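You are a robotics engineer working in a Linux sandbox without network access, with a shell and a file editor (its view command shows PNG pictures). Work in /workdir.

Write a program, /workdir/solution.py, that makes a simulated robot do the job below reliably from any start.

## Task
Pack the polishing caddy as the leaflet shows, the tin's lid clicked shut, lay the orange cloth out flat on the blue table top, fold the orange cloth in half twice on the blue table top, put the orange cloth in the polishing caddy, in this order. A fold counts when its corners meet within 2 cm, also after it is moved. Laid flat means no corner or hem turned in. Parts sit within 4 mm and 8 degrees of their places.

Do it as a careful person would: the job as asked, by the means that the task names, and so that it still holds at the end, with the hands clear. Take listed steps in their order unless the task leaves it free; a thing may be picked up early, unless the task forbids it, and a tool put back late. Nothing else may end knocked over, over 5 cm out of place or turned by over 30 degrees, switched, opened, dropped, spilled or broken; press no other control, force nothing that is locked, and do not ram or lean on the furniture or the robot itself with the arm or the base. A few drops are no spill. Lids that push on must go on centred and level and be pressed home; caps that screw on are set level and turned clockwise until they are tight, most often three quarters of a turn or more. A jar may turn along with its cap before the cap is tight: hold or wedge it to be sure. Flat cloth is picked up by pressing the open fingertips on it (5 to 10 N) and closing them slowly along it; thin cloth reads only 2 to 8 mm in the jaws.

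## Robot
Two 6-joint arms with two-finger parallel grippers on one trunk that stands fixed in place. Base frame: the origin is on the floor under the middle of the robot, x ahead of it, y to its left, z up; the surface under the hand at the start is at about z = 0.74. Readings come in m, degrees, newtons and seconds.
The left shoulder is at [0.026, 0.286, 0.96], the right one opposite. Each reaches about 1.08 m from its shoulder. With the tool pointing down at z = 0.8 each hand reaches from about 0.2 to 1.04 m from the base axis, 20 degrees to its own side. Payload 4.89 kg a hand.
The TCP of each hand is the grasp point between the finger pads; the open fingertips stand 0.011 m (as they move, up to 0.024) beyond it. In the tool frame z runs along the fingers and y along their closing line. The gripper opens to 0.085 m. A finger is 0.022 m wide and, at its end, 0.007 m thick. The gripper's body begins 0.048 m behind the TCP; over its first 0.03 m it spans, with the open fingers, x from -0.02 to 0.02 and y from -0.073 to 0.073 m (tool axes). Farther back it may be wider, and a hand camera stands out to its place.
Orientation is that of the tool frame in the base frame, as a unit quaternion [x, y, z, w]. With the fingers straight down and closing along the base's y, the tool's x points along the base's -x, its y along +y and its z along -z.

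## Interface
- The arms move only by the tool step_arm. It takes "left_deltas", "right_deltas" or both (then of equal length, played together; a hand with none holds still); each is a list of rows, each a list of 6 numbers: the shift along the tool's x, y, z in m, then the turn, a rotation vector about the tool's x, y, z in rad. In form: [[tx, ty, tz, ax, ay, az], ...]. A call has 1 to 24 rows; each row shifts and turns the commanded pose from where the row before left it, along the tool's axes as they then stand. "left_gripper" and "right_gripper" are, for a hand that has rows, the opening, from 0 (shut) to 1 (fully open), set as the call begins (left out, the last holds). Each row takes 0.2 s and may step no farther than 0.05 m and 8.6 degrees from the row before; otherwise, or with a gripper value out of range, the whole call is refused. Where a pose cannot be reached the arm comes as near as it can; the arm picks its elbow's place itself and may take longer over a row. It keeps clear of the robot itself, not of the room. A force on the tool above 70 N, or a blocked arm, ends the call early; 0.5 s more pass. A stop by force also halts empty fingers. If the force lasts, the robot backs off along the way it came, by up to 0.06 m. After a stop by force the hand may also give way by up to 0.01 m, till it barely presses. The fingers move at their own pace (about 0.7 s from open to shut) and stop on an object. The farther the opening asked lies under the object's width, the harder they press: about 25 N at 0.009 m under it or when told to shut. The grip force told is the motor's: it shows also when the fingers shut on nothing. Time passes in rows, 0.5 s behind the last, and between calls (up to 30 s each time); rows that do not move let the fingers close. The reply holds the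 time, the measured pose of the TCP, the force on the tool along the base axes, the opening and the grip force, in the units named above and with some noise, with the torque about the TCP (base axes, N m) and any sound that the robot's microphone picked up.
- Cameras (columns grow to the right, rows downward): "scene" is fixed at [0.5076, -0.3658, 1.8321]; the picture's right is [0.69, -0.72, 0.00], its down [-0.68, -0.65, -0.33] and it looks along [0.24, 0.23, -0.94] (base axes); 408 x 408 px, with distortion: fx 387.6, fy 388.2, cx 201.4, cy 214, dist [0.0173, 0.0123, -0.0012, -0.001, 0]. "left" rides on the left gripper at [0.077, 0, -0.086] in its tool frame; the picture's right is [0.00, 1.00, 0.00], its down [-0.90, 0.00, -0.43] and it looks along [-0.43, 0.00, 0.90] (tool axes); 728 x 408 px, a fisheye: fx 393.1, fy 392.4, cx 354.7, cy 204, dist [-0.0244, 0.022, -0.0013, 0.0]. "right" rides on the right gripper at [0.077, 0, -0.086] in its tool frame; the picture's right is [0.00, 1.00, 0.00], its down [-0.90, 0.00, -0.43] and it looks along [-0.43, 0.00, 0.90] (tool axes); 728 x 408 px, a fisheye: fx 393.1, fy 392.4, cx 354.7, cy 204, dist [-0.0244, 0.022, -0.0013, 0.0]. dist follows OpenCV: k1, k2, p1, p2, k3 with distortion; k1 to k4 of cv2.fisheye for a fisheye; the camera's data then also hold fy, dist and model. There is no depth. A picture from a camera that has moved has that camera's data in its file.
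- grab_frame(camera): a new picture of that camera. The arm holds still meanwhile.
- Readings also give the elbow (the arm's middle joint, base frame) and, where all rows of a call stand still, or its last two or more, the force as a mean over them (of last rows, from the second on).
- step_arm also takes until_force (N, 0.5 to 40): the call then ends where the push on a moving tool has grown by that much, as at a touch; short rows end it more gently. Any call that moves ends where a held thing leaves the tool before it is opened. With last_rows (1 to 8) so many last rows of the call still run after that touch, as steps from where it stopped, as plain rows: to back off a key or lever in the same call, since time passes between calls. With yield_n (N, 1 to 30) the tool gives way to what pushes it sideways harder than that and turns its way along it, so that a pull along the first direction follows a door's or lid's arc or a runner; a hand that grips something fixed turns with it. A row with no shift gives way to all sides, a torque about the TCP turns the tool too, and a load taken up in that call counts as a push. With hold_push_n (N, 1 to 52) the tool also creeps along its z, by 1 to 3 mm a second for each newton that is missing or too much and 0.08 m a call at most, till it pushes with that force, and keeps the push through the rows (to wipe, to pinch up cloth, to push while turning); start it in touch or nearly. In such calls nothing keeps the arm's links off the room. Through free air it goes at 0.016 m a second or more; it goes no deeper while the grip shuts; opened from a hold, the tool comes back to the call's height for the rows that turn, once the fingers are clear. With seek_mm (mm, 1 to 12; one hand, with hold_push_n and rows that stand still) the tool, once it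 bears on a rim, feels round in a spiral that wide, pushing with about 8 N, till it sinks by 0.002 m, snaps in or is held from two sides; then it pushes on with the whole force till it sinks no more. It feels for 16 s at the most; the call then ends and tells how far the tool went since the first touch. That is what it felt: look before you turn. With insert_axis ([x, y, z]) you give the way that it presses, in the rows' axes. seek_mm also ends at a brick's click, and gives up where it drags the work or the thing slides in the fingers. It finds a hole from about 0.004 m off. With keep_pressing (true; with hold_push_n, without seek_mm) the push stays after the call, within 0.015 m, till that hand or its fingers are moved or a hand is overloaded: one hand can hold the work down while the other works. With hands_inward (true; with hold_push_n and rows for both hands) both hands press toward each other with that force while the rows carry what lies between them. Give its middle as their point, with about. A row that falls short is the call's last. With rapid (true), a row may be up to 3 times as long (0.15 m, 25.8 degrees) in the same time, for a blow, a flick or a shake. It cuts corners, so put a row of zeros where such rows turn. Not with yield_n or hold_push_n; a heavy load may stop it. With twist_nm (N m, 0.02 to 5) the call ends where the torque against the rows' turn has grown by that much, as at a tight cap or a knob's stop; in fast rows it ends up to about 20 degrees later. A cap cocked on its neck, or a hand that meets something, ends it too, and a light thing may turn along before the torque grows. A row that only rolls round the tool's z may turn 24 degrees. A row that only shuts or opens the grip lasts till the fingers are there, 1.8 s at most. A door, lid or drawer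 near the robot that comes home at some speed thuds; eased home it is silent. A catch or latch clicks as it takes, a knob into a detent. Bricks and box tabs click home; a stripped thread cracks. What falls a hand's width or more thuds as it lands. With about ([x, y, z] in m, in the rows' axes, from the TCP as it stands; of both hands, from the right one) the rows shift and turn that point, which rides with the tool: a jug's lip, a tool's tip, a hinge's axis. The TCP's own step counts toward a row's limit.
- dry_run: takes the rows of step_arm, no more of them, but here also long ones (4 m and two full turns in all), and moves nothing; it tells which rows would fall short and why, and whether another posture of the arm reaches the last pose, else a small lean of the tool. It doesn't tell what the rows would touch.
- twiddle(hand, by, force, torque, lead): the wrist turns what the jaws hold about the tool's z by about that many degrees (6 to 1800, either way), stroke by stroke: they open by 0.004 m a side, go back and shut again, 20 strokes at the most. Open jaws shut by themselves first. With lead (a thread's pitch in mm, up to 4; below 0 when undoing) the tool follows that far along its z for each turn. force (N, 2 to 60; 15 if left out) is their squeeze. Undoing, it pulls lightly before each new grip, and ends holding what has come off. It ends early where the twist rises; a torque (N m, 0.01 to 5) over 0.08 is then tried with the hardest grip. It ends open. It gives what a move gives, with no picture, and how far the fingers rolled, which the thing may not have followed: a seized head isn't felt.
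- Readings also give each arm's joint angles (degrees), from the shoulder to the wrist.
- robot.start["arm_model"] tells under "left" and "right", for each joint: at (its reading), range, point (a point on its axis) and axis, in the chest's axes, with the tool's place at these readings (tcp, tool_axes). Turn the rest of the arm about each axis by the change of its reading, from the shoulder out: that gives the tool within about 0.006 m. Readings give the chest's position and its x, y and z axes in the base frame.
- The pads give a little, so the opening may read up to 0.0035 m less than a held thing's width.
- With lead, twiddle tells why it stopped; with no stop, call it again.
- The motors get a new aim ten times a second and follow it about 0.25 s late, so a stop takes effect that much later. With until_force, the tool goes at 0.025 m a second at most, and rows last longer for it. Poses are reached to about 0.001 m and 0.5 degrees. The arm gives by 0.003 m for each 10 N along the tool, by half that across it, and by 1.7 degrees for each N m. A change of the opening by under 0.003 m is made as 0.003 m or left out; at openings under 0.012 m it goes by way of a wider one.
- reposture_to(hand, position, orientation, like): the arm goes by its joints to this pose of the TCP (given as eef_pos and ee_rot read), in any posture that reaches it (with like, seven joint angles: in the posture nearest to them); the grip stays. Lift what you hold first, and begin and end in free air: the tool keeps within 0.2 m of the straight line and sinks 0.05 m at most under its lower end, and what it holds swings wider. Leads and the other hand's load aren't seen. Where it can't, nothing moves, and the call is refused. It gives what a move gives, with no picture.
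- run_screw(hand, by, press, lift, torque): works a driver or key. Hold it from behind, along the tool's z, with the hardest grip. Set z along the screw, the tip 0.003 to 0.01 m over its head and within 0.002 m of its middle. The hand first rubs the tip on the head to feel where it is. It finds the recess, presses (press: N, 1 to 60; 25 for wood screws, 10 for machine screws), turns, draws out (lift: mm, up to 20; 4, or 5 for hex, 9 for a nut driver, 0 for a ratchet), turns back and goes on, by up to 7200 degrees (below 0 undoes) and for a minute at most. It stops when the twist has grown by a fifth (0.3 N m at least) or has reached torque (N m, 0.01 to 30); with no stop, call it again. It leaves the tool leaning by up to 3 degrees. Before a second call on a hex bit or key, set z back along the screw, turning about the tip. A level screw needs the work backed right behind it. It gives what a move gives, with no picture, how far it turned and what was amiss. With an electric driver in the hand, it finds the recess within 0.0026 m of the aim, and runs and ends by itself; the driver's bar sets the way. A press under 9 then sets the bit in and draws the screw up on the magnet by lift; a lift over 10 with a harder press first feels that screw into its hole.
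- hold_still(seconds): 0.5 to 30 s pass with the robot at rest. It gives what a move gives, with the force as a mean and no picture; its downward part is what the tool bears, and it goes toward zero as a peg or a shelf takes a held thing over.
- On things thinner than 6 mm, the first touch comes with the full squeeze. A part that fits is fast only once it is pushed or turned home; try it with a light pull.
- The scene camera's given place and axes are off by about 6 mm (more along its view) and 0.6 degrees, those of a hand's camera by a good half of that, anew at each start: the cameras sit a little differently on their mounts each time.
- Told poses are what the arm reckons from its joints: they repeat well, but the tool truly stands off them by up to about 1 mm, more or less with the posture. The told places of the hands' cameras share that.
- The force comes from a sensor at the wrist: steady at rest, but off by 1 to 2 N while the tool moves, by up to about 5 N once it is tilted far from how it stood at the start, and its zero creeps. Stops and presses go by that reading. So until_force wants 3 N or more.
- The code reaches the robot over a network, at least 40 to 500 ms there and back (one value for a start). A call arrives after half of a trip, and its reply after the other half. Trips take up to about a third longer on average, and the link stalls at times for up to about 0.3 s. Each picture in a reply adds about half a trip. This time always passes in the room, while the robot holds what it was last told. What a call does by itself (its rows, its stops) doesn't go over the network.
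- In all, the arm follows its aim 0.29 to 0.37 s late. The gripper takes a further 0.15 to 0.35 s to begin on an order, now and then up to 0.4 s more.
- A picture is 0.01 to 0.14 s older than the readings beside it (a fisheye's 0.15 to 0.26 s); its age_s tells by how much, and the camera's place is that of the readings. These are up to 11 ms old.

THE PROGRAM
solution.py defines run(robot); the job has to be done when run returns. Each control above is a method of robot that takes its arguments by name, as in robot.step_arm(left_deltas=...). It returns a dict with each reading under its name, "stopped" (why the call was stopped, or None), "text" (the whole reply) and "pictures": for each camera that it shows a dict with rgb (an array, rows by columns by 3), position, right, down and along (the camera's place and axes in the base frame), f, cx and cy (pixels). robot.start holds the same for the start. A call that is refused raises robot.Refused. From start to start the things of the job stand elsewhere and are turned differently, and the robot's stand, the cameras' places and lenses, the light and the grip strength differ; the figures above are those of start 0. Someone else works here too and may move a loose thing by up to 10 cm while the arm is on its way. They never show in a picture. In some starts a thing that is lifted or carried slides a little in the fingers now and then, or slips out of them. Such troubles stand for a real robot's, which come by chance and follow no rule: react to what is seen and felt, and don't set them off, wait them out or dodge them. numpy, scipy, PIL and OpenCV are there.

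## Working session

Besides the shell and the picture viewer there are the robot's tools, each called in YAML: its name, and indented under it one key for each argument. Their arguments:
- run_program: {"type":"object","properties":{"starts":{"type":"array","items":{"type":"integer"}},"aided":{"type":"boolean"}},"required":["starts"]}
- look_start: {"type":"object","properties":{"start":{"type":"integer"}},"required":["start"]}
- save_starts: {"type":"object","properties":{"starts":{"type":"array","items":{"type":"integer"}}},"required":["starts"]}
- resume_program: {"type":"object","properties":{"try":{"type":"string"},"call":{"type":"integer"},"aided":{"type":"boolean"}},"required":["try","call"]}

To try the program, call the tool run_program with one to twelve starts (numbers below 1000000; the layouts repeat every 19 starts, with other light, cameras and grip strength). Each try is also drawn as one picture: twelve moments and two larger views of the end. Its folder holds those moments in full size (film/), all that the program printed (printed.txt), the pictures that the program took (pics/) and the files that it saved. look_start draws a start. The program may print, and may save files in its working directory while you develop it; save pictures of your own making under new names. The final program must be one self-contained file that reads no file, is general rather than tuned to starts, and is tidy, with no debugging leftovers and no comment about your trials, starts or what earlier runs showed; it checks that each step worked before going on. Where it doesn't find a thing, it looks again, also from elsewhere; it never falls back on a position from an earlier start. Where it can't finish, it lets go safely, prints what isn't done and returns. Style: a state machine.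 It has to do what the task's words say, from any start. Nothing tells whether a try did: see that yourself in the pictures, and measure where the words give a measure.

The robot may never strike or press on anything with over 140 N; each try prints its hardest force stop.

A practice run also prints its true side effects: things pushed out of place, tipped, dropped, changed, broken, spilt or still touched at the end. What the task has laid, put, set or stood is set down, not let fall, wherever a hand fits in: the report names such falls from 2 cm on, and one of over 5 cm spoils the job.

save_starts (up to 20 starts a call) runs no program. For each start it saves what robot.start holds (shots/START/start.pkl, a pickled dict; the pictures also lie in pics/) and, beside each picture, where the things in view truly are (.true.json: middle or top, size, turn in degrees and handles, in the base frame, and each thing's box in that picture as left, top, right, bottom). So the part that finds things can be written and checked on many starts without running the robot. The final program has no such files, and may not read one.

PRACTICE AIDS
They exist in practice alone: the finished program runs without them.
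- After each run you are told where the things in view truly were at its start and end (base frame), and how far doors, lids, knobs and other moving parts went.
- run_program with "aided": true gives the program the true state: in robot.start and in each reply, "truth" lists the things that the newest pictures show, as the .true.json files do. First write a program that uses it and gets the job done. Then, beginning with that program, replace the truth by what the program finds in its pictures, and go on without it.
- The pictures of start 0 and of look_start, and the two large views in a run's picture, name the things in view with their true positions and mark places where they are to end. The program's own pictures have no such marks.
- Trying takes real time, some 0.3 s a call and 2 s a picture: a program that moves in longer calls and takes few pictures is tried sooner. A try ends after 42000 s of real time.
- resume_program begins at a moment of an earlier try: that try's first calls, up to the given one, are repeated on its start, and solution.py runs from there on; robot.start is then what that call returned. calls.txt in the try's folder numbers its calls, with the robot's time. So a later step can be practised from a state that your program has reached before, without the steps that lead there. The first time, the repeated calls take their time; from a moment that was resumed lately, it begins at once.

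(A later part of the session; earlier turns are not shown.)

```bash
cd /workdir && cat src/packing.py
```

```text
# ---------------------------------------------------------------- packing
# A grip is [x, y, z, lean]: where the part's foot is in tool axes, and at what lean of the hand it stands upright.

Plan = namedtuple("Plan", "cost hand pick put next")
YAWS = range(-195, 226, 15)
TOUR = ((0.54, 0.0, 1.02, 0), (0.62, -0.07, 1.04, 80), (0.72, 0.0, 1.07, 0), (0.62, 0.07, 1.04, -80), (0.54, 0.0, 0.93, 0))
NUDGES = [0 * X] + [toward(angle) * far for far in (0.0013, 0.0026) for angle in (0, 180, 60, 240, 120, 300)]


def grasp(name, place, yaw, lean, share):
    """The pose at which the pads close on the part's axis (at this share of it if it lies), with the fingertips clear."""
    part, axis = PARTS[name], place.frame[:, 2]
    corner, cosine = 0.011 * abs(np.sin(np.radians(lean))), np.cos(np.radians(lean))
    if axis[2] > 0.7:
        pad = min(0.018, (part.height - part.grip) / 2)
        along = part.grip + corner + pad * cosine
    else:
        pad, along = min(0.018, (part.width / 2 - 0.002 - corner) / cosine), part.height * share
    return leaning(place.origin + axis * along, yaw, lean, tip_reach(part.width) - pad)


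def grip_of(pose, place):
    x, _, z = place.frame[:, 2] @ axes(pose)
    return np.r_[(place.origin - pose[:3]) @ axes(pose), np.degrees(np.arctan2(-x, -z))]


def held_place(pose, grip):
    return Fit(placed(grip[:3], pose), axes(pose) @ axes(leaning(Z, 0, grip[3])).T, 0, 0)


def fit_held(view, name, pose, grip, loose):
    """Fits a part in the hand. loose is about the middle of the pads, in level axes that are turned with the hand."""
    part, place, level = PARTS[name], held_place(pose, grip), turn(pose[3])
    pads = placed(Z * (tip_reach(part.width) - min(0.018, (part.height - part.grip) / 2)), pose)
    origin, frame = (place.origin - pads) @ level, level.T @ place.frame
    pieces = [piece._replace(points=origin + piece.points @ frame.T) for piece in SHAPES[name]]
    found = max((fit([view], pieces, pads - Z * slid, level, loose, (14, 8, 4, 2)) for slid in (0, 2 * loose[2], 4 * loose[2])),
                key=lambda found: found.count)
    return found._replace(origin=found.origin + found.frame @ origin, frame=found.frame @ frame)


def carrying(grip, foot, yaw, lean):
    pose = leaning(foot, yaw, lean)
    return shifted(pose, -axes(pose) @ grip[:3])


class Packing(Worker):
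    """The steps that put the tin, its lid and the bottles in their wells."""

    def __init__(self, robot):
        super().__init__(robot)
        self.tours, self.misses = 0, Counter()
        self.name = self.opening = self.spare = self.plan = self.grip = self.grip_error = None

    # -------- planning

    def cheapest(self, hand, poses, opening, near_yaw, foot):
        """Of some poses for holding the part at foot, the one with most room for the least turn, and what it costs."""
        but = (LID, TIN) if self.name == LID and foot[2] > BLOCK else (self.name,)
        hull, posts, reach, best = hand_points(opening), self.scene.posts(*but), self.arms.reach[hand], (np.inf, None)
        for pose in sorted(poses, key=lambda p: abs(p[3] - near_yaw)):
            cost = abs(pose[3] - near_yaw) / 90 + max(0, -pose[4]) / 10
            if cost + 0.6 < best[0] and min(reach.spare(pose), reach.spare(shifted(pose, Z * 0.11))) > self.spare:
                gap = self.gap(hand, pose, hull, posts)
                if gap > 0.002 and cost + 0.02 / min(gap, 0.03) < best[0]:
                    best = cost + 0.02 / min(gap, 0.03), pose
        return best

    def best_put(self, hand, grip, foot, near_yaw, lying=None):
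        """The best pose for putting the part there: upright, or else, at the lean `lying`, with its cap toward the robot."""
        poses = [carrying(grip, foot, yaw, grip[3] if lying is None else lying) for yaw in YAWS]
        if lying is not None:
            poses = [pose for pose in poses if held_place(pose, grip).frame[0, 2] < -0.9]
        return self.cheapest(hand, poses, PARTS[self.name].width + 0.012, near_yaw, foot)

    def picks(self, hand):
        """The best pose for taking the part, for each way of holding it."""
        place, found = self.scene.parts[self.name], []
        if place.frame[2, 2] > 0.9:
            choices = [(lean, YAWS, [0]) for lean in (0, 10, -10, 20, -20, 30, -30, 42)]
        else:
            ways = [heading(place.frame[:, 2]) + np.array([-360, 0, 360]) + flip for flip in (0, -180)]
            choices = product((0, 20, -20, 42, -42, 52, -52), ways, [(0.42, 0.28, 0.56, 0.15)])
        for lean, yaws, shares in choices:
            for share in shares:
                poses = [grasp(self.name, place, yaw, lean, share) for yaw in yaws if YAWS[0] <= yaw <= YAWS[-1]]
                cost, pose = self.cheapest(hand, poses, self.opening, 10, place.origin)
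                if pose is not None:
                    found.append((cost, pose, grip_of(pose, place)))
                    break
        return found

    def best_plan(self, hand, picks, foot, next_step, most_lean=None):
        best = Plan(np.inf, hand, None, None, next_step)
        for cost, pick, grip in picks:
            lean = lean_of(pick) if most_lean is None else grip[3]
            if cost + abs(lean) / 6 < best.cost and abs(lean) <= (most_lean or 25):
                more, put = self.best_put(hand, grip, foot, pick[3] / 2, lean if most_lean is None else None)
                best = min(best, Plan(cost + more + abs(lean) / 6, hand, pick, put, next_step), key=lambda plan: plan.cost)
        return best

    def within_reach(self, hand, spots):
        return [spot for spot in spots if self.arms.reach[hand].spare(pose_at(at(spot, CRUISE))) > 0.02]

    def plans(self):
        """Straight to the well if the right hand can do that; else first to a spot where the part is easier to take."""
        scene, radius = self.scene, PARTS[self.name].width / 2
        picks = {hand: self.picks(hand) for hand in HANDS}
        standing = upright(scene.parts[self.name])
        if standing:
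            yield self.best_plan("right", picks["right"], seat(scene.caddy, self.name), "insert", 31)
        for lying, hand in product([False] if standing else [False, True], HANDS):
            spots = self.within_reach(hand, scene.bare_spots(self.name, 0.1 if lying else radius + 0.02))
            for spot in (self.within_reach("right", spots) if standing else spots)[:12:2]:
                yield self.best_plan(hand, picks[hand], spot + Z * radius * lying, "set_down", None if lying else 50)

    def make_plan(self):
        """The first good plan; if there is none, with the jaws less open, and then with the arm all but stretched."""
        for slack, self.spare in ((0.026, 0.012), (0.01, 0.012), (0.026, 0.004)):
            self.opening = min(FULL, PARTS[self.name].width + slack)
            for plan in self.plans():
                if plan.cost < (20 if plan.next == "insert" else 30):
                    return plan
        raise Trouble("no way to take the " + self.name)

    # -------- handling

    def carry(self, goal):
        """Takes the part to a pose on a low way that is clear and stays over the table."""
        arms, hand, posts, best = self.arms, self.plan.hand, self.scene.posts(self.name), (np.inf, None)
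        load = body(self.name, held_place(arms.aim[hand], self.grip))[::4]
        hull = np.vstack([hand_points(arms.width(hand)), (load - arms.aim[hand][:3]) @ axes(arms.aim[hand])])
        side = toward(heading(goal - arms.aim[hand]) + 90)
        for z, detour in sorted(product(np.arange(TABLE + 0.06, TABLE + 0.27, 0.02), (0, -0.06, 0.06, -0.12, 0.12)),
                                key=lambda option: option[0] + 0.25 * abs(option[1])):
            a, b = raised(arms.aim[hand], z), raised(goal, z)
            way = [a, shifted((a + b) / 2, side * detour), b]
            if detour and way[1][0] < self.scene.edge + 0.05:
                continue
            poses = [a] + [p for p, q in zip(way, way[1:]) for p in np.linspace(p, q, int(norm((q - p)[:3]) / 0.02) + 3)[1:]]
            lack = max(0, 0.015 - min(self.gap(hand, pose, hull, posts) for pose in poses))
            lack += max(0, 0.005 - min(arms.reach[hand].spare(pose) for pose in poses))
            best = min(best, (lack + z / 100, way), key=lambda pair: pair[0])
            if not lack:
                break
        arms.go(*[{hand: pose} for pose in best[1]], step=0.04)
        if best[1][-1][2] > goal[2] + 0.001:
            arms.go({hand: goal}, step=0.018)

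    def still_holding(self):
        return abs(self.arms.width(self.plan.hand) - PARTS[self.name].width) < 0.007

    def seen_grip(self, view, grip, loose=None):
        """The grip that the picture shows; unless told otherwise, the part may have slid down, and a flat one pivoted."""
        if not self.still_holding():
            raise Trouble(f"the {self.name} is not in the hand")
        pose, pivots = self.arms.measured(self.plan.hand), self.name in TWIN
        found = fit_held(view, self.name, pose, grip, loose or (0, 0.001 * pivots, 0.003, 0, 2 * pivots, 0))
        return grip_of(pose, found) if sure(found, 0.35) else grip

    def check_grip(self):
        """Sees how far the part has slid since it was taken; returns the picture."""
        view = self.look(self.plan.hand)
        self.grip = self.seen_grip(view, self.grip + self.grip_error) - self.grip_error
        view.hide(body(self.name, held_place(self.arms.measured(self.plan.hand), self.grip)))
        return view

    def lower(self, pose, clear):
        """Goes down to the pose, slowly from `clear` above it, till the part touches. Returns how high that was."""
        hand = self.plan.hand
        self.arms.go({hand: shifted(pose, Z * clear)}, step=0.015)
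        self.arms.move({hand: shifted(pose, -Z * 0.008)}, until_force=4, step=0.003)
        return self.arms.measured(hand)[2] - pose[2]

    def aim_at_seat(self):
        """Looks at the held part and its seat; returns where its foot has to go, or None if the caddy has moved."""
        scene = self.scene
        before, view = seat(scene.caddy, self.name), self.check_grip()
        tin = copy(view)
        if not scene.update_caddy([view]):
            self.find_caddy_again()
            return None
        foot = seat(scene.caddy, self.name)
        if norm(foot - before) > 0.01:
            return None
        if self.name == LID:
            found = fit([tin], [WAX], seat(scene.caddy, TIN), np.eye(3), [0.001, 0.001, 0, 0, 0, 0], (5, 3, 2))
            return at(found.origin, foot[2]) if sure(found) else foot
        return foot

    def sink(self, foot, yaw):
        """Lowers the part into its well, with a light push if it meets the rim. Returns how high it stopped."""
        pose = carrying(self.grip, foot, yaw, self.grip[3])
        if self.lower(pose, 0.021) > 0.004:
            self.arms.stay(["right"], 8, hold_push_n=6, insert_axis=(-axes(pose)[2]).tolist())
        return self.arms.measured("right")[2] - pose[2]

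    def hook_lid(self, foot, yaw):
        """Tilts the lid, hooks its low side over the tin's rim, levels it and lowers it. Returns how high it stopped."""
        def pose(ahead, up, tilt):
            return {"right": carrying(self.grip, foot + toward(yaw) * ahead + Z * up, yaw, self.grip[3] + tilt)}

        stages = (-0.003, 0.0085, 5), (0.0015, 0.008, 5), (0.0015, 0.006, 0)
        self.arms.go(pose(-0.003, 0.0155, 5), step=0.015)
        self.arms.go(*[pose(*stage) for stage in stages for _ in range(2)], step=0.002, angle=2)
        self.arms.move(pose(0.0005, -0.0055, 0), until_force=5, step=0.003)
        return self.arms.measured("right")[2] - pose(0, 0, 0)["right"][2]

    def let_go(self):
        hand, part = self.plan.hand, PARTS[self.name]
        self.scene.parts[self.name] = held_place(self.arms.measured(hand), self.grip)
        self.arms.stay([hand], grip=part.width + 0.012)
        self.grip = None
        self.arms.nudge([hand], Z * (part.height - part.grip + 0.04), step=0.025)

    def find_caddy_again(self):
        for height in (0.28, 0.4):
            pose = overlook(self.scene.caddy, height, 0)
            if self.grip is None:
                self.hop({"right": pose})
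            else:
                self.carry(pose)
            if self.scene.update_caddy([self.look("right") if self.grip is None else self.check_grip()]):
                return
        raise Trouble("the caddy is not in sight")

    # -------- states

    def survey(self):
        """Looks the table over from several sides; the first tour also sets up the cameras."""
        scene, views = self.scene, {h: [] for h in HANDS}
        aside = (0.0, 0.0, -0.12, 0.12)[self.tours % 4]
        self.tours += 1
        for x, y, z, yaw in TOUR:
            self.hop({h: pose_at([x - abs(aside) / 2, y + middle + aside, z], yaw) for h, middle in zip(HANDS, (0.30, -0.32))})
            for h in HANDS:
                views[h].append(self.look(h))
        self.cameras = self.cameras or {h: {"gains": balance(views[h]), "mount": calibrate(views[h])} for h in HANDS}
        both = views["left"] + views["right"]
        scene.edge = scene.edge or find_edge(both)
        scene.leaflet = find_leaflet(both, scene.edge)
        scene.cloth = find_cloth(both, [scene.edge + 0.25, 0.0], 0.66) or scene.cloth
        if not (scene.cloth and scene.update_caddy(views["right"])):
            raise Trouble("the cloth or the caddy is not in sight")
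        missing = [name for name in scene.loose() if not scene.update_part(both, name)]
        if missing and (self.tours < 3 or missing[0] == scene.loose()[0]):
            raise Trouble("not in sight: " + ", ".join(missing))
        return "fetch"

    def fetch(self):
        """Takes the next part, after a last look from just above it."""
        arms, scene = self.arms, self.scene
        if not scene.loose():
            return "inspect_cloth"
        name = self.name = scene.loose()[0]
        if name not in scene.parts:
            return "survey"
        if scene.in_seat(name):
            return "check_seat"
        arms.clicked &= name != LID
        _, hand, pick, _, next_step = self.plan = self.make_plan()
        self.park(OTHER[hand])
        self.hop({hand: shifted(pick, Z * 0.11)}, self.opening)
        view, before = self.look(hand), scene.parts[name]
        if not scene.update_part([view], name):
            raise Trouble(f"the {name} is gone")
        place = scene.parts[name]
        if norm(place.origin - before.origin) > 0.008 or place.frame[:, 2] @ before.frame[:, 2] < 0.99:
            return "fetch"
        pose = shifted(pick, body(name, place).mean(0) - body(name, before).mean(0))
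        arms.go({hand: shifted(pose, Z * (body(name, place)[:, 2].max() + 0.006 - placed(Z * TIP, pose)[2]))}, step=0.016)
        arms.go({hand: pose}, until_force=6)
        arms.stay([hand], grip=PARTS[name].width - 0.012)
        view = self.look(hand)
        grip = grip_of(arms.measured(hand), place)
        seen = self.seen_grip(view, grip * [1, 0, 1, 1], (0.002, 0.001, 0, 0, 0, 0))
        self.grip = np.where([0, 1, 0, 0], seen, grip if norm((seen - grip)[:3]) < 0.003 else seen)
        self.grip_error = (self.seen_grip(view, self.grip) - self.grip) * [1, 0, 1, 1]
        return next_step

    def set_down(self):
        """Puts the part on a bare spot of the table."""
        hand, put = self.plan.hand, self.plan.put
        if self.plan.next != "set_down":
            spots = self.within_reach(hand, self.scene.bare_spots(self.name, PARTS[self.name].width / 2 + 0.03))
            put = next((put for spot in spots[:30] for _, put in [self.best_put(hand, self.grip, spot, 0)] if put is not None), None)
            if put is None:
                raise Trouble("no bare spot for the " + self.name)
        target = held_place(put, self.grip)
        foot = at(target.origin, TABLE + (0 if target.frame[2, 2] > 0.7 else PARTS[self.name].width / 2))
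        self.carry(shifted(put, Z * 0.04))
        before = self.grip[3]
        self.check_grip()
        lean = self.grip[3] if target.frame[2, 2] > 0.7 else lean_of(put) + self.grip[3] - before
        self.lower(carrying(self.grip, foot, put[3], lean), 0.008)
        self.let_go()
        self.scene.parts[self.name] = Fit(foot, np.eye(3) if target.frame[2, 2] > 0.7 else target.frame, 0, 0)
        return "fetch"

    def insert(self):
        """Lowers the part into its well, or the lid on to the tin; if it lands on the rim, lifts it and tries beside."""
        arms, name, lean = self.arms, self.name, self.grip[3]
        _, pose = self.best_put("right", self.grip, seat(self.scene.caddy, name), arms.aim["right"][3] / 2)
        if pose is None:
            return "set_down"
        yaw = pose[3]
        aside = toward(yaw) * 0.035 * max(0.0, 1 - lean / 25) * (name == LID)
        hover = arms.reach["right"].nearest(shifted(pose, Z * 0.045 + aside))
        self.carry(hover)
        for attempt in range(7):
            foot = self.aim_at_seat()
            if foot is None:
                return "insert"
            if name == LID and attempt and abs(self.grip[3] - lean) > 2.5:
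                break
            foot = foot + turn(yaw) @ NUDGES[self.misses[name] % len(NUDGES)] * (1.5 if name in TWIN else 1)
            high = self.hook_lid(foot, yaw) if name == LID else self.sink(foot, yaw)
            if high < 0.0045 or name == LID and arms.clicked:
                self.let_go()
                return "check_seat"
            self.misses[name] += 1
            arms.nudge(["right"], Z * (0.03 - high), step=0.01)
            arms.go({"right": hover}, step=0.015)
        return "set_down"

    def check_seat(self):
        """Sees, from more sides if need be, that the part stands in its seat."""
        scene, name = self.scene, self.name
        for yaw in (None, 0, 60):
            if yaw is not None:
                self.hop({"right": overlook((seat(scene.caddy, name) + scene.caddy) / 2, 0.3, yaw)})
            view = self.look("right")
            bare = copy(view)
            bare.hide(body(name, scene.parts[name]))
            if scene.update_caddy([bare]) and scene.update_part([view], name) and scene.in_seat(name):
                break
        else:
            raise Trouble(f"the {name} is not in its place")
        if name == LID and not self.arms.clicked:
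            return "press_lid"
        scene.packed.append(name)
        return "fetch"

    def press_lid(self):
        """Presses the middle of the lid with the shut fingertips till it clicks."""
        arms, near = self.arms, self.arms.aim["right"]
        top = seat(self.scene.caddy, LID) + Z * PARTS[LID].height
        poses = [leaning(top, near[3], lean_of(near) * share, TIP) for share in (0.0, 0.5, 1.0)]
        pose = next((p for p in poses if arms.reach["right"].spare(raised(p, near[2])) > 0.008), poses[-1])
        for force in (48, 52):
            arms.go({"right": shifted(pose, Z * 0.03)}, grip=0, step=0.02)
            arms.go({"right": shifted(pose, Z * 0.01)}, step=0.01)
            arms.move({"right": shifted(pose, -Z * 0.008)}, until_force=4, step=0.004)
            arms.stay(["right"], 6, hold_push_n=force)
            arms.nudge(["right"], Z * 0.07, step=0.02)
            if arms.clicked:
                arms.stay(["right"], grip=FULL)
                return "check_seat"
        raise Trouble("the lid did not click")
```

```bash
cd /workdir && cat src/finders.py src/scene.py
```

```text
# ---------------------------------------------------------------- finding things

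def bottle(colour, radius, shoulder, neck_radius, neck, top):
    return [turned_piece([(radius, 0.001), (radius, shoulder), (neck_radius, neck)], colour),
            turned_piece([(0.009, neck), (0.009, top)], "pale")]


WAX = turned_piece([(0.0236, 0.0335)], "gold", False)
SHAPES = dict(zip(PARTS, (
    [turned_piece([(0.0272, 0.002), (0.0272, 0.016)], "gold"), turned_piece([(0.0275, 0.016), (0.0275, 0.033)], None), WAX],
    [turned_piece([(0.0277, 0.0), (0.0277, 0.012), (0.0265, 0.013)], "gold")],
    bottle("red", 0.019, 0.0685, 0.009, 0.081, 0.0945),
    bottle("purple", 0.0158, 0.0585, 0.0085, 0.0715, 0.0845),
    bottle("teal", 0.013, 0.049, 0.0065, 0.0612, 0.0745))))
TWIN = {TIN: LID, LID: TIN}       # these two look alike from above
NOTHING = Fit(np.zeros(3), np.eye(3), 0.0, 0)
# corners: run anticlockwise; exact: the same, where the hems' lines cross; whole: none of the cloth is out of sight
Cloth = namedtuple("Cloth", "corners exact area whole")


def body(name, place):
    return place.origin + np.vstack([piece.points for piece in SHAPES[name]]) @ place.frame.T


def upright(place):
    return place.frame[2, 2] > 0.98


def sure(found, share=0.6):
    return found.share > share and found.count >= 15


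def find_edge(views):
    """The x of the table's front edge, from cameras that stand over the table."""
    grid, votes = ground(0.2, 0.7, -0.5, 0.5, 0.002), 0
    xs = grid[0, :, 0]
    for view in views:
        top = view.sample(view.mask("table"), grid) > 0.5
        floor = view.sees(grid) & ~grow(top, 1)
        votes += (np.roll(top, -3, 1) & np.roll(floor, 3, 1)).sum(0) * (xs < view.origin[0] - 0.02)
    if votes.max() < 100:
        raise Trouble("the table's edge is not in sight")
    near = (votes > votes.max() / 2) & (abs(xs - xs[votes.argmax()]) < 0.012)
    return np.average(xs[near], weights=votes[near])


def find_leaflet(views, edge):
    """Posts that stand for the leaflet, which leans back from its lower edge."""
    grid = ground(edge + 0.2, edge + 0.74, -0.58, 0.45, 0.005)
    paper = blobs(grow(grow(survey_map(views, "white", grid) > 0.6, 1), -1), 150)
    if not paper:
        return np.zeros((0, 4))
    corners = spots(grid, cv2.approxPolyDP(cv2.convexHull(cells(np.any(paper, 0)).astype(np.float32)), 2.0, True)[:, 0])
    a, b = max(zip(corners, np.roll(corners, -1, 0)), key=lambda side: side[0][1] - side[1][1])
    half = max(0.42 - norm(a - b) / 2, 0.21)
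    sheet = [outline(rectangle(near, 0.19 - near, -half, half, z), 0.03) for near, z in ((0.0, 0.06), (0.03, 0.15), (0.06, 0.265))]
    return as_posts(np.vstack(sheet) @ turn(heading(a - b) - 90).T + (a + b) / 2, 0.01)


def fit_caddy(views, guess, packed, loose=0.004, spans=(8, 4, 2, 2)):
    boxes = [Piece(box_points([-0.11, 0.11], ys, [0.0, top - TABLE]), "shade", True)
             for ys, top in (([-0.1405, 0.0705], RIM), ([0.0705, 0.1405], BLOCK))]
    wells = [turned_piece([(part.width / 2 + 0.001, BLOCK - TABLE)], "shade", False, (part.well, WELL_ROW, 0.0))
             for name, part in PARTS.items() if name != LID and name not in packed]
    return fit(views, boxes + wells, at(guess, TABLE), turn(guess[2]), [loose, loose, 0, 0, 0, loose * 400], spans)


def find_caddy(views, edge, packed, known=None):
    """Looks for a dark oblong on the table; its wells, or how it stood before, tell which end is which."""
    size, best = 0.006, (0, None)
    grid, around = ground(edge - 0.1, edge + 0.75, -0.9, 0.35, size, TABLE + 0.015), ground(-0.18, 0.181, -0.18, 0.181, size)
    dark = np.nan_to_num(survey_map(views, "black", grid) - survey_map(views, "table", grid)) * (grid[..., 0] > edge)
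    for yaw in np.arange(0, 180, 4) if known is None else known[2] + np.arange(-36, 37, 4):
        outside = (abs(around @ turn(yaw))[..., :2] - [0.11, 0.14]).max(-1)
        score = cv2.filter2D(dark, -1, np.where(outside < 0, 1.0, -1.0 * (outside < 0.025)), borderType=cv2.BORDER_CONSTANT)
        if score.max() > best[0]:
            best = score.max(), at(grid.reshape(-1, 3)[score.argmax()], yaw)
    if best[1] is None:
        return NOTHING
    guess = best[1]
    yaws = [guess[2], guess[2] - 180] if known is None else [guess[2]]
    return max((fit_caddy(views, at(guess, yaw), packed, 0.008, (16, 8, 4, 2, 2)) for yaw in yaws), key=lambda found: found.count)


def sightings(views, name, edge):
    """Patches of the part's colour and about its size, as points at its height; the best seen come first."""
    part, found = PARTS[name], []
    colour = "yellow" if name in TWIN else SHAPES[name][0].colour
    for view in views:
        for blob in blobs(grow(grow(grow(view.mask(colour) * view.clear > 0, -1), 5), -4), 120):
            points = view.on_plane(cells(blob)[::3], TABLE + min(part.height * 0.9, 0.035))
            middle = points.mean(0)
            area = blob.sum() * (norm(middle - view.origin) / view.focal[0]) ** 2
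            if 0.3 < area / part.width ** 2 < 4 and edge < middle[0] < edge + 0.78 and abs(middle[1]) < 0.8:
                found.append((view, points))
    return sorted(found, key=lambda seen: norm(seen[1].mean(0) - seen[0].origin))


def refit(views, name, place, spans=(10, 5, 3, 2)):
    """Fits a part that should still be about where it was."""
    loose = [0.006, 0.006, 0, 0, 0, 0] if place.frame[2, 2] > 0.999 else [0.004, 0.004, 0.006, 8, 5, 0]
    return fit(views, SHAPES[name], place.origin, place.frame, loose, spans)


def fit_seat(views, caddy, name):
    """Fits what shows of a part in its well, or the lid on the tin, where it may sit askew."""
    goal, loose = seat(caddy, name), [0.003, 0.003, 0, 0, 0, 0]
    shape = [piece._replace(points=np.maximum(piece.points, [-1, -1, BLOCK - goal[2]])) for piece in SHAPES[name]]
    if name == LID:
        loose[2:5] = 0.002, 3, 3
    found = fit(views, [WAX] if name == TIN else shape, goal, np.eye(3), loose, (8, 4, 3, 2))
    open_tin = name == LID and found.count < max(45, fit_seat(views, caddy, TIN).count)
    return NOTHING if open_tin or found.origin[2] < goal[2] - 0.004 else found


def guesses(view, points, name, floor, standing):
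    """How a part may stand, or else lean or lie, given a patch of its colour."""
    part, pixels = PARTS[name], view.pixels(points)
    foot = at(view.on_plane(pixels, points[0, 2] + floor - TABLE).mean(0), floor)
    if standing:
        return [Fit(foot, np.eye(3), 0, 0)]
    points = view.on_plane(pixels, floor + part.width / 2)
    long = np.linalg.svd(points - points.mean(0), full_matrices=False)[2][0]
    frames = [spin(np.cross(way, Z) * rise) @ np.column_stack([Z, np.cross(way, Z), way])
              for rise, way in product((0, 35), (long, -long)) if name not in TWIN]
    leaning_over = [Fit(points.mean(0) - flat(frame[:, 2]) * part.height * 0.42, frame, 0, 0) for frame in frames]
    return leaning_over + [Fit(foot + Z * 0.004, spin([3, 3, 0]), 0, 0)]


def find_part(views, name, scene):
    """Looks for a part by its colour and shape."""
    seen, best, twin = sightings(views, name, scene.edge), NOTHING, TWIN.get(name)
    for standing, (view, points) in product((True, False), seen[:10]):
        if twin in scene.parts and norm(flat(points.mean(0) - scene.parts[twin].origin)) < 0.03:
            continue
        witnesses = [other for other, patch in seen if norm(patch.mean(0) - points.mean(0)) < 0.05][:3]
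        attempt = lambda shape, guess: refit(witnesses, shape, refit([view], shape, guess, (16, 8, 4)), (5, 3, 2))
        for guess in guesses(view, points, name, scene.support(points.mean(0)), standing):
            found = attempt(name, guess)
            rests = TABLE - 0.008 < body(name, found)[:, 2].min() < RIM + 0.015
            if rests and not (standing and twin and attempt(twin, guess).count > found.count):
                best = max(best, found, key=lambda f: f.share * min(f.count, 40))
        if sure(best, 0.72):
            break
    return best


def hem_crossing(rim, corner, *neighbours):
    """Where the lines through the outline on either side of a corner cross."""
    normals, offsets = [], []
    for way in (unit(other - corner) for other in neighbours):
        along, aside = (rim - corner) @ way, (rim - corner) @ np.cross(Z, way)
        near = (along > 0.01) & (along < 0.07) & (abs(aside) < np.minimum(0.8 * along, 0.012))
        slope, offset = np.polyfit(along[near], aside[near], 1) if near.sum() > 15 else (0.0, 0.0)
        normals.append(np.cross(Z, way) - slope * way)
        offsets.append(offset)
    return corner + np.linalg.lstsq(normals, offsets, rcond=0.2)[0]


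def find_cloth(views, middle, aside=0.34):
    """The largest four-sided figure inside the outline of the cloth that lies around middle."""
    size = 0.0015
    grid = ground(middle[0] - 0.34, middle[0] + 0.34, middle[1] - aside, middle[1] + aside, size, TABLE + 0.003)
    share = survey_map(views, "cloth", grid)
    found = blobs(grow(grow(share > 0.5, -1), 1), 3000)
    if not found:
        return None
    rim = max(cv2.findContours(found[0].astype(np.uint8), cv2.RETR_EXTERNAL, cv2.CHAIN_APPROX_NONE)[0], key=len)
    hull = cv2.approxPolyDP(cv2.convexHull(rim), 0.7, True)[:, 0].astype(np.float32)
    best = max(combinations(hull, 4), key=lambda four: cv2.contourArea(np.array(four)), default=None)
    if best is None:
        return None
    corners = spots(grid, best)
    exact = np.array([hem_crossing(spots(grid, rim[:, 0]), corners[k], corners[k - 1], corners[k - 3]) for k in range(4)])
    whole = not (grow(found[0], 3) & np.pad(np.isnan(share[1:-1, 1:-1]), 1, constant_values=True)).any()
    return Cloth(corners, exact, cv2.contourArea(rim) * size ** 2, whole)


# ---------------------------------------------------------------- what is where

class Scene:
    """What is known of the things on the table."""

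    def __init__(self):
        self.edge = self.caddy = self.cloth = None
        self.leaflet = np.zeros((0, 4))
        self.parts, self.packed = {}, []

    def loose(self):
        return [name for name in PARTS if name not in self.packed]

    def support(self, point):
        """The height at which a thing would stand at this point."""
        x, y, _ = flat(point - self.caddy) @ turn(self.caddy[2])
        if abs(x) < 0.11 and abs(y) < 0.14:
            return FLOOR if y < 0.07 else BLOCK
        return TABLE + 0.004 * (cv2.pointPolygonTest(self.cloth.corners[:, :2].astype(np.float32), tuple(point[:2]), False) > 0)

    def in_seat(self, name):
        place = self.parts.get(name, NOTHING)
        return abs(place.origin - seat(self.caddy, name)).max() < 0.0048 and upright(place)

    def place_caddy(self, found):
        self.caddy = at(found.origin, heading(found.frame[:, 0]))
        self.parts.update({name: Fit(seat(self.caddy, name), np.eye(3), 0, 0) for name in self.packed})

    def update_caddy(self, views):
        """Takes the caddy's place from these pictures. False if they do not show it."""
        for view, name in product(views, self.packed):
            view.hide(body(name, self.parts[name]))
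        if self.caddy is None:
            found = find_caddy(views, self.edge, self.packed)
        else:
            found = fit_caddy(views, self.caddy, self.packed)
            if not sure(found, 0.66):
                maybe_filled = self.packed + self.loose()[:1]
                found = max(found, find_caddy(views, self.edge, maybe_filled, self.caddy), key=lambda f: f.count * f.share ** 2)
        if sure(found):
            self.place_caddy(found)
        return sure(found)

    def update_part(self, views, name):
        """Takes a loose part's place from these pictures. False if they do not show it."""
        searches = [(lambda: fit_seat(views, self.caddy, name), 0.48, name == self.loose()[0]),
                    (lambda: refit(views, name, self.parts[name]), 0.72, name in self.parts),
                    (lambda: find_part(views, name, self), 0.6, True)]
        for search, share, fitting in searches:
            found = search() if fitting else NOTHING
            if sure(found, share):
                self.parts[name] = found
                return True
        return False

    def tray_rim(self):
        return outline(on_caddy(self.caddy, rectangle(-0.1075, 0.1075, -0.138, 0.0685, RIM)), 0.006)

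    def in_tray(self, points, slack):
        offsets = (points - on_caddy(self.caddy, [0, TRAY, 0])) @ turn(self.caddy[2])
        return (abs(offsets[..., :2]) < np.add([0.105, 0.101], slack)).all()

    def posts(self, *but):
        """Everything that the hands keep clear of, but for the things named."""
        rows = [self.leaflet]
        for name, place in self.parts.items():
            if name not in but:
                radius, axis = PARTS[name].width / 2, place.frame[:, 2]
                line = np.linspace(place.origin, place.origin + axis * PARTS[name].height, 5)
                rows.append(as_posts(line + Z * radius * norm(axis[:2]), radius))
        if "caddy" not in but:
            block = outline(on_caddy(self.caddy, rectangle(-0.105, 0.105, 0.075, 0.135, BLOCK - 0.002)))
            rows += [as_posts(self.tray_rim(), 0.002), as_posts(block, 0.005)]
        if "cloth" not in but:
            rows.append(as_posts(outline(self.cloth.corners + Z * 0.003), 0.003))
        return np.vstack(rows)

    def bare_spots(self, name, room):
        """Places on the table with this much room around them, those on the part's way to its well first."""
        posts, found = self.posts(name), []
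        for spot in box_points(self.edge + np.arange(0.06, 0.37, 0.03), np.arange(-0.45, 0.46, 0.03), [TABLE]):
            gap = clearance(spot[None], posts)
            if gap > room and self.support(spot) == TABLE:
                way = norm(spot - self.parts[name].origin) + norm(spot - seat(self.caddy, name))
                found.append((way + 0.01 / min(gap - room + 0.02, 0.06), spot))
        return [spot for _, spot in sorted(found, key=lambda pair: pair[0])]


# ---------------------------------------------------------------- looking and getting about

OTHER = {"left": "right", "right": "left"}
PARK = {"left": pose_at([0.42, 0.58, 1.0]), "right": pose_at([0.50, -0.45, 1.0])}
CRUISE = TABLE + 0.19             # a hand at this height passes over everything but the leaflet


def overlook(point, height, yaw, lean=0):
    """The pose at which a hand's camera, this far from a point of the table, has it in the middle of its free view."""
    pose = leaning(at(point, TABLE), yaw, lean)
    return shifted(pose, -axes(pose) @ [0.077 - 0.34 * height, 0, height - 0.086])


class Worker:
    """What all the steps share."""

    def __init__(self, robot):
        self.robot, self.arms, self.scene = robot, Arms(robot), Scene()
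        self.cameras = {}         # for each hand, its camera's mount and gains

    def look(self, hand, hide=True):
        self.arms.rest()
        view = View(self.robot.grab_frame(camera=hand)["pictures"][hand], **self.cameras.get(hand, {}))
        if hide:
            view.hide_fingers(self.arms.measured(hand), self.arms.width(hand))
        return view

    def gap(self, hand, pose, hull, posts):
        """Room between the posts and the hand with its wrist, and between the table and the wrist."""
        wrist = self.arms.reach[hand].wrist_points(pose)
        near = posts[norm(posts[:, :2] - pose[:2]) < 0.5]
        over_table = np.maximum(wrist[:, 2] - TABLE, self.scene.edge - wrist[:, 0])
        return min(clearance(np.vstack([placed(hull, pose), wrist]), near), over_table.min())

    def margin(self, waypoints, opening, *but):
        """The least room or spare reach on the way through these waypoints."""
        hull, posts = hand_points(opening), self.scene.posts("cloth", *but)
        return min(min(self.arms.reach[h].spare(pose), self.gap(h, pose, hull, posts)) for w in waypoints for h, pose in w.items())

    def hop(self, goals, grip=FULL):
        """Takes empty hands up, across and down to new poses."""
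        arms = self.arms
        above = lambda poses: {h: arms.reach[h].nearest(raised(pose, CRUISE)) for h, pose in poses.items()}
        low = {h: arms.aim[h] for h in goals if arms.aim[h][2] < CRUISE - 0.005}
        if low:
            arms.go(above(low))
        arms.go(above(goals), grip=grip)
        if any(pose[2] < CRUISE for pose in goals.values()):
            arms.go(goals, step=0.025)

    def park(self, *hands):
        away = [h for h in hands if norm(self.arms.aim[h] - PARK[h]) > 0.01]
        if away:
            self.hop({h: PARK[h] for h in away})

    def view_cloth(self, middle, height, yaw):
        """Finds the cloth with the left hand's camera, from more sides if some of it is out of sight."""
        views = []
        self.park("right")
        for rise, twist in ((0.0, 0), (0.04, 0), (0.04, 60), (0.08, -60)):
            self.hop({"left": overlook(middle, min(height + rise, 0.5), yaw + twist)})
            views.append(self.look("left"))
            cloth = find_cloth(views, middle)
            if cloth and cloth.whole:
                self.scene.cloth = cloth
                return cloth
            if cloth:
                middle = cloth.corners.mean(0)
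        raise Trouble("the cloth is not in sight")
```

```bash
cd /workdir && cat src/vision.py; ./build.sh; grep -nE "open\(|imread|imwrite|pickle|truth|print\(|np\.load|np\.save|os\.|trial|start [0-9]" solution.py; python3 -m pyflakes solution.py 2>&1 | head
```

```text
# ---------------------------------------------------------------- pictures

TABLE_COLOUR = np.array([0.515, 0.61, 0.715])
# hue from, hue to, least and most saturation, least and most value
COLOURS = {"table": (198, 230, 0.11, 0.46, 0.27, 1), "cloth": (16, 47, 0.24, 1, 0.3, 1),
           "yellow": (41, 68, 0.11, 1, 0.25, 1), "gold": (28, 72, 0.09, 1, 0.15, 1),
           "red": (-18, 13, 0.42, 1, 0.08, 1), "purple": (248, 295, 0.38, 1, 0.08, 1), "teal": (165, 197, 0.42, 1, 0.08, 1),
           "white": (0, 360, 0, 0.12, 0.6, 1), "pale": (0, 360, 0, 0.14, 0.3, 1),
           "dark": (0, 360, 0, 0.6, 0, 0.27), "grey": (0, 360, 0, 0.2, 0, 0.48)}


def remap(image, pixels):
    pixels = np.asarray(pixels, np.float32)
    return cv2.remap(image, pixels[..., 0], pixels[..., 1], cv2.INTER_LINEAR)


def blur(image, width):
    return cv2.GaussianBlur(image, (0, 0), width)


def grow(mask, by):
    """Widens a mask by so many cells, or narrows it for a negative number."""
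    disc = cv2.getStructuringElement(cv2.MORPH_ELLIPSE, (2 * abs(by) + 1,) * 2)
    return (cv2.dilate if by > 0 else cv2.erode)(mask.astype(np.uint8), disc) > 0


def blobs(mask, least=1):
    """The connected parts of a mask, largest first."""
    _, labels, stats, _ = cv2.connectedComponentsWithStats(mask.astype(np.uint8))
    order = 1 + np.argsort(-stats[1:, cv2.CC_STAT_AREA])
    return [labels == k for k in order[:6] if stats[k, cv2.CC_STAT_AREA] >= least]


def filled(shape, pixels):
    """The mask of the convex hull of some pixels."""
    hull = cv2.convexHull(np.round(pixels).astype(np.int32))
    return cv2.fillConvexPoly(np.zeros(shape[:2], np.uint8), hull, 1) > 0


def cells(mask):
    return np.argwhere(mask)[:, ::-1]


def ground(x0, x1, y0, y1, size, z=TABLE):
    """A level grid of points; x runs along its rows."""
    x, y = np.meshgrid(np.arange(x0, x1, size), np.arange(y0, y1, size))
    return np.stack([x, y, np.full_like(x, z)], -1)


def spots(grid, places):
    """The points of a grid at these columns and rows."""
    return grid[0, 0] + np.pad(places, ((0, 0), (0, 1))) * (grid[0, 1, 0] - grid[0, 0, 0])


class View:
    """A picture from a hand's fisheye camera: maps between the base frame and its pixels."""

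    def __init__(self, picture, mount=np.zeros(6), gains=np.ones(3)):
        self.picture = picture
        self.focal, self.centre = np.array([picture["f"], picture["fy"]]), np.array([picture["cx"], picture["cy"]])
        self.recolour(gains)
        self.remount(mount)
        self.clear = np.pad(np.ones(np.subtract(self.rgb.shape[:2], 4), bool), 2)

    def hide(self, points):
        """Marks what lies behind these points as out of sight."""
        self.clear = self.clear & ~grow(filled(self.rgb.shape, self.pixels(points)), 4)

    def hide_colour(self, colour):
        self.clear = self.clear & ~grow(grow(self.mask(colour) > 0, -1), 4)

    def hide_fingers(self, pose, opening):
        half, tip = opening / 2, tip_reach(opening)
        pad = box_points([-0.012, 0.012], [half - 0.001, half + 0.010], [tip + 0.001, tip - 0.038])
        knuckle = np.vstack([box_points([-0.012, 0.015], [half + 0.002, half + 0.018], [tip - 0.016]),
                             box_points([-0.02, 0.021], [half - 0.004, half + 0.029], [tip - 0.040]),
                             box_points([-0.02, 0.021], [0.004, half / 2 + 0.05], [tip - 0.08])])
        for piece, side in product((pad, knuckle), ([1, 1, 1], [1, -1, 1])):
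            self.hide(placed(piece * side, pose))

    def recolour(self, gains):
        """Scales red, green and blue, so that what was overexposed stays white."""
        self.rgb = np.minimum(np.asarray(self.picture["rgb"]) * gains / 255, min(*gains, 1.0)).astype(np.float32)
        self.hsv, self.masks = cv2.cvtColor(blur(self.rgb, 0.6), cv2.COLOR_RGB2HSV), {}

    def remount(self, mount):
        """Places the camera: mount is its shift and turn from where it is said to be, in its own axes."""
        told = Rotation.from_matrix(np.column_stack([self.picture[k] for k in ("right", "down", "along")])).as_matrix()
        self.origin = self.picture["position"] + told @ mount[:3]
        self.axes = told @ spin(mount[3:])

    def bend(self, angle):
        return angle * np.polyval([*self.picture["dist"][3::-1], 1.0], angle ** 2)

    def pixels(self, points):
        p = (points - self.origin) @ self.axes
        side = np.hypot(p[..., 0], p[..., 1]) + 1e-12
        return self.centre + self.focal * p[..., :2] * (self.bend(np.minimum(np.arctan2(side, p[..., 2]), 1.5)) / side)[..., None]

    def on_plane(self, pixels, z=TABLE):
        q = (pixels - self.centre) / self.focal
        angle = bent = norm(q)[..., None] + 1e-12
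        for _ in range(6):
            angle = angle + bent - self.bend(angle)
        ray = np.concatenate([q * np.sin(angle) / bent, np.cos(angle)], -1) @ self.axes.T
        return self.origin + ray * (z - self.origin[2]) / np.minimum(ray[..., 2:], -1e-6)

    def mask(self, colour):
        """1 where the picture has this colour and 0 elsewhere; "shade" instead grows with darkness."""
        if colour not in self.masks:
            hue, saturation, value = np.moveaxis(self.hsv, -1, 0)
            if colour == "shade":
                found = -3 * np.log(value + 0.04)
            elif colour == "black":
                found = np.maximum(self.mask("dark"), self.mask("grey"))
            else:
                h0, h1, s0, s1, v0, v1 = COLOURS[colour]
                found = ((hue - h0) % 360 <= h1 - h0) & (s0 <= saturation) & (saturation <= s1 + 1e-4) & (v0 <= value) & (value <= v1 + 1e-4)
            self.masks[colour] = found.astype(np.float32)
        return self.masks[colour]

    def sample(self, image, points):
        return remap(np.asarray(image, np.float32), self.pixels(points))

    def sees(self, points):
        return self.sample(self.clear, points) > 0.99


def survey_map(views, colour, grid):
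    """For each point of the grid, the share of the views seeing it in which it has this colour; nan if unseen."""
    seen = np.array([view.sees(grid) for view in views])
    votes = np.array([view.sample(view.mask(colour), grid) for view in views])
    return np.where(seen.any(0), (seen * votes).sum(0) / np.maximum(seen.sum(0), 1), np.nan)


def balance(views):
    """Finds the gains that give the table top its true colour in a camera's pictures."""
    grid = ground(0.53, 0.9, -0.58, 0.55, 0.01)
    rgb = np.vstack([view.sample(view.rgb, grid)[view.sees(grid)] for view in views])
    rgb = rgb[rgb[:, 2] > 0.8 * rgb[:, 0]]
    gains = TABLE_COLOUR / np.median(rgb[rgb[:, 1] > 0.7 * np.percentile(rgb[:, 1], 75)], 0)
    for view in views:
        view.recolour(gains)
    return gains


def scratches(view, grid):
    """The marks on the bare table top, as seen straight from above."""
    top, value = view.sample(view.mask("table"), grid) > 0.5, view.sample(view.hsv[..., 2], grid)
    top &= value > 0.65 * np.percentile(np.r_[value[top], 0.0], 70)
    bare = grow(grow(grow(top, -1), 5), -12) & grow(view.sees(grid), -8)
    tint = view.sample(np.log((view.rgb[..., 0] + 0.02) / (view.rgb[..., 2] + 0.02)), grid)
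    return np.clip(blur(tint, 1.0) - blur(tint, 3.5), -0.03, 0.06) * blur(bare.astype(np.float32), 1.5)


def matches(first, second, search, half=16):
    """Patches found in both maps: their cell in each, and a weight that knows a line from a spot."""
    for row in range(half + search, first.shape[0] - half - search, 20):
        for col in range(half + search, first.shape[1] - half - search, 20):
            patch = first[row - half:row + half + 1, col - half:col + half + 1]
            if (patch[4:-4, 4:-4] > 0.012).sum() < 8:
                continue
            wide = half + search
            score = cv2.matchTemplate(second[row - wide:row + wide + 1, col - wide:col + wide + 1], patch, cv2.TM_CCORR_NORMED)
            r, c = np.unravel_index(np.argmax(score), score.shape)
            if score[r, c] < 0.75 or not (0 < r < 2 * search and 0 < c < 2 * search):
                continue
            s = score[r - 1:r + 2, c - 1:c + 2].astype(float)
            mixed = (s[0, 2] + s[2, 0] - s[0, 0] - s[2, 2]) / 4
            curve = np.array([[2 * s[1, 1] - s[1, 0] - s[1, 2], mixed], [mixed, 2 * s[1, 1] - s[0, 1] - s[2, 1]]])
            sharp, ways = np.linalg.eigh(curve)
            weight = np.sqrt(np.clip(sharp / max(sharp[1], 1e-9) - 0.12, 0, 1))[:, None] * ways.T
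            fine = np.linalg.solve(curve + 0.01 * np.eye(2), [(s[1, 2] - s[1, 0]) / 2, (s[2, 1] - s[0, 1]) / 2])
            yield np.array([col, row]), np.array([col + c - search, row + r - search]) + np.clip(fine, -1, 1), weight


def calibrate(views):
    """Finds how a camera really sits on its hand, so that its pictures of the table's marks agree."""
    middle, mount = np.mean([view.origin for view in views], 0), np.zeros(6)
    grid = ground(middle[0] - 0.3, middle[0] + 0.35, middle[1] - 0.35, middle[1] + 0.35, 0.001)
    spread = np.repeat([0.003, 0.3], 3)
    for search in (14, 3):
        maps, pairs = [scratches(view, grid) for view in views], []
        for i, j in combinations(range(len(views)), 2):
            found = list(matches(maps[i], maps[j], search))
            if found:
                *places, weights = map(np.array, zip(*found))
                pairs.append((weights, [(views[k], views[k].pixels(spots(grid, p))) for k, p in zip((i, j), places)]))
        if sum(len(weights) for weights, _ in pairs) < 25:
            break

        def misfit(scaled):
            for view in views:
                view.remount(scaled * spread)
            gaps = [weights @ (a.on_plane(p) - b.on_plane(q))[:, :2, None] for weights, ((a, p), (b, q)) in pairs]
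            return np.r_[np.concatenate(gaps).ravel() / 0.0005, 0.5 * scaled]

        mount = spread * least_squares(misfit, mount / spread, loss="soft_l1" if search > 3 else "cauchy").x
        misfit(mount / spread)
    return mount


# ---------------------------------------------------------------- fitting shapes to pictures

Piece = namedtuple("Piece", "points colour solid")      # a convex piece of a thing, in the thing's own axes
Fit = namedtuple("Fit", "origin frame share count")     # share: of the outline in sight, what the pictures bear out


def turned_piece(profile, colour, solid=True, middle=(0.0, 0.0, 0.0)):
    """A round piece, from (radius, height) pairs."""
    ring = np.array([toward(a) for a in range(0, 360, 10)])
    return Piece(np.vstack([ring * r + Z * z + middle for r, z in profile]), colour, solid)


def contours(view, pieces, origin, frame):
    """For each piece, points on its outline that no later or like piece hides, with the way the outline runs there."""
    eye = (view.origin - origin) @ frame
    ahead = unit(np.vstack([piece.points for piece in pieces]).mean(0) - eye)
    across = np.linalg.svd(ahead[None])[2][1:]
    across[1] = np.cross(ahead, across[0])
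    drawn = lambda p: (p - eye) @ across.T / np.maximum((p - eye) @ ahead, 0.01)[:, None]
    rims = [piece.points[cv2.convexHull(drawn(piece.points).astype(np.float32), returnPoints=False).ravel()] for piece in pieces]
    for i, (piece, rim) in enumerate(zip(pieces, rims)):
        runs = np.roll(rim, -1, 0) - rim
        ends = np.cumsum(norm(runs))
        marks = np.arange(0.001, ends[-1], max(0.002, ends[-1] / 150))
        k = np.searchsorted(ends, marks)
        points, ways = rim[k] + runs[k] * (1 - (ends[k] - marks) / norm(runs[k]))[:, None], runs[k] / norm(runs[k])[:, None]
        keep = np.ones(len(points), bool)
        for j, (other, hull) in enumerate(zip(pieces, map(drawn, rims))):
            if piece.solid and other.solid and (j > i or j < i and other.colour == piece.colour):
                inward = (np.roll(hull, -1, 0) - hull)[:, ::-1] * [-1, 1]
                keep &= ((drawn(points)[:, None] - hull) * inward / norm(inward)[:, None]).sum(-1).min(1) < -0.004
        if piece.colour and keep.any():
            yield piece.colour, points[keep], ways[keep]


def edges(view, colour, pixels, normals, span):
    """How far along each outward normal the colour ends, and whether it clearly does."""
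    steps = np.arange(-span - 2, span + 2.1, 0.5)
    line = pixels[:, None] + normals[:, None] * steps[:, None]
    rgb, inside = remap(view.rgb, line), remap(view.mask(colour), line)
    steep, ending = norm(rgb[:, 6:-2] - rgb[:, 2:-6]), np.clip(inside[:, :-8] - inside[:, 8:], 0, 1)
    steps, rows = steps[4:-4], np.arange(len(pixels))
    best = np.argmax(np.sqrt(steep) * ending * np.exp(-0.5 * (steps / span) ** 2), 1)
    weights = (steep / (steep[rows, best, None] + 1e-6)) ** 4 * (abs(steps - steps[best, None]) <= 1.5) + 1e-9
    hidden = remap(view.clear.astype(np.float32), line[:, len(line[0]) // 2 + np.array([-4, 4])]).min(1) < 0.99
    return weights @ steps / weights.sum(1), (ending[rows, best] > 0.45) & ~hidden, ~hidden


def fit(views, pieces, origin, frame, loose, spans=(10, 5, 3, 2)):
    """Moves a shape till its outlines lie on edges in the pictures.

    loose tells how far it may be off along (m) and about (degrees) its own x, y and z.
    """
    free, loose = np.flatnonzero(loose), np.array(loose, float)
    guess, good, seen = np.zeros(len(free)), 0, 0

    def moved(scaled):
        change = np.zeros(6)
        change[free] = scaled * loose[free]
        return origin + frame @ change[:3], frame @ spin(change[3:])

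    def misfit(scaled):
        o, f = moved(scaled)
        return np.concatenate([((view.pixels(o + p @ f.T) - aim) * n).sum(1) for view, p, aim, n in found] + [scaled])

    for span in spans:
        (o, f), found, seen = moved(guess), [], 0
        for view in views:
            for colour, points, ways in contours(view, pieces, o, f):
                pixels = view.pixels(o + points @ f.T)
                along = view.pixels(o + (points + 1e-4 * ways) @ f.T) - pixels
                normals = along[:, ::-1] * [1, -1] / (norm(along)[:, None] + 1e-12)
                offsets, clear, in_sight = edges(view, colour, pixels, normals, span)
                found.append((view, points[clear], (pixels + normals * offsets[:, None])[clear], normals[clear]))
                seen += in_sight.sum()
        if sum(len(f[1]) for f in found) < 10:
            return Fit(o, f, 0.0, 0)
        result = least_squares(misfit, guess, loss="cauchy", f_scale=max(0.7, span / 4), xtol=1e-3, ftol=1e-4)
        if abs(result.x).max() > 15:
            return Fit(o, f, 0.0, 0)
        guess, good = result.x, int((abs(result.fun[:-len(free)]) < 1.3).sum())
    return Fit(*moved(guess), good / max(seen, 1), good)
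 1772 11228 89777 solution.py
1758:                print(f"{state} failed: {trouble}")
1767:            print(f"The hands are not parked: {trouble}")
1768:        print("Not done: " + "; ".join(self.undone()) + "." if self.undone() else "The job is done.")
python3.13: No module named pyflakes
```

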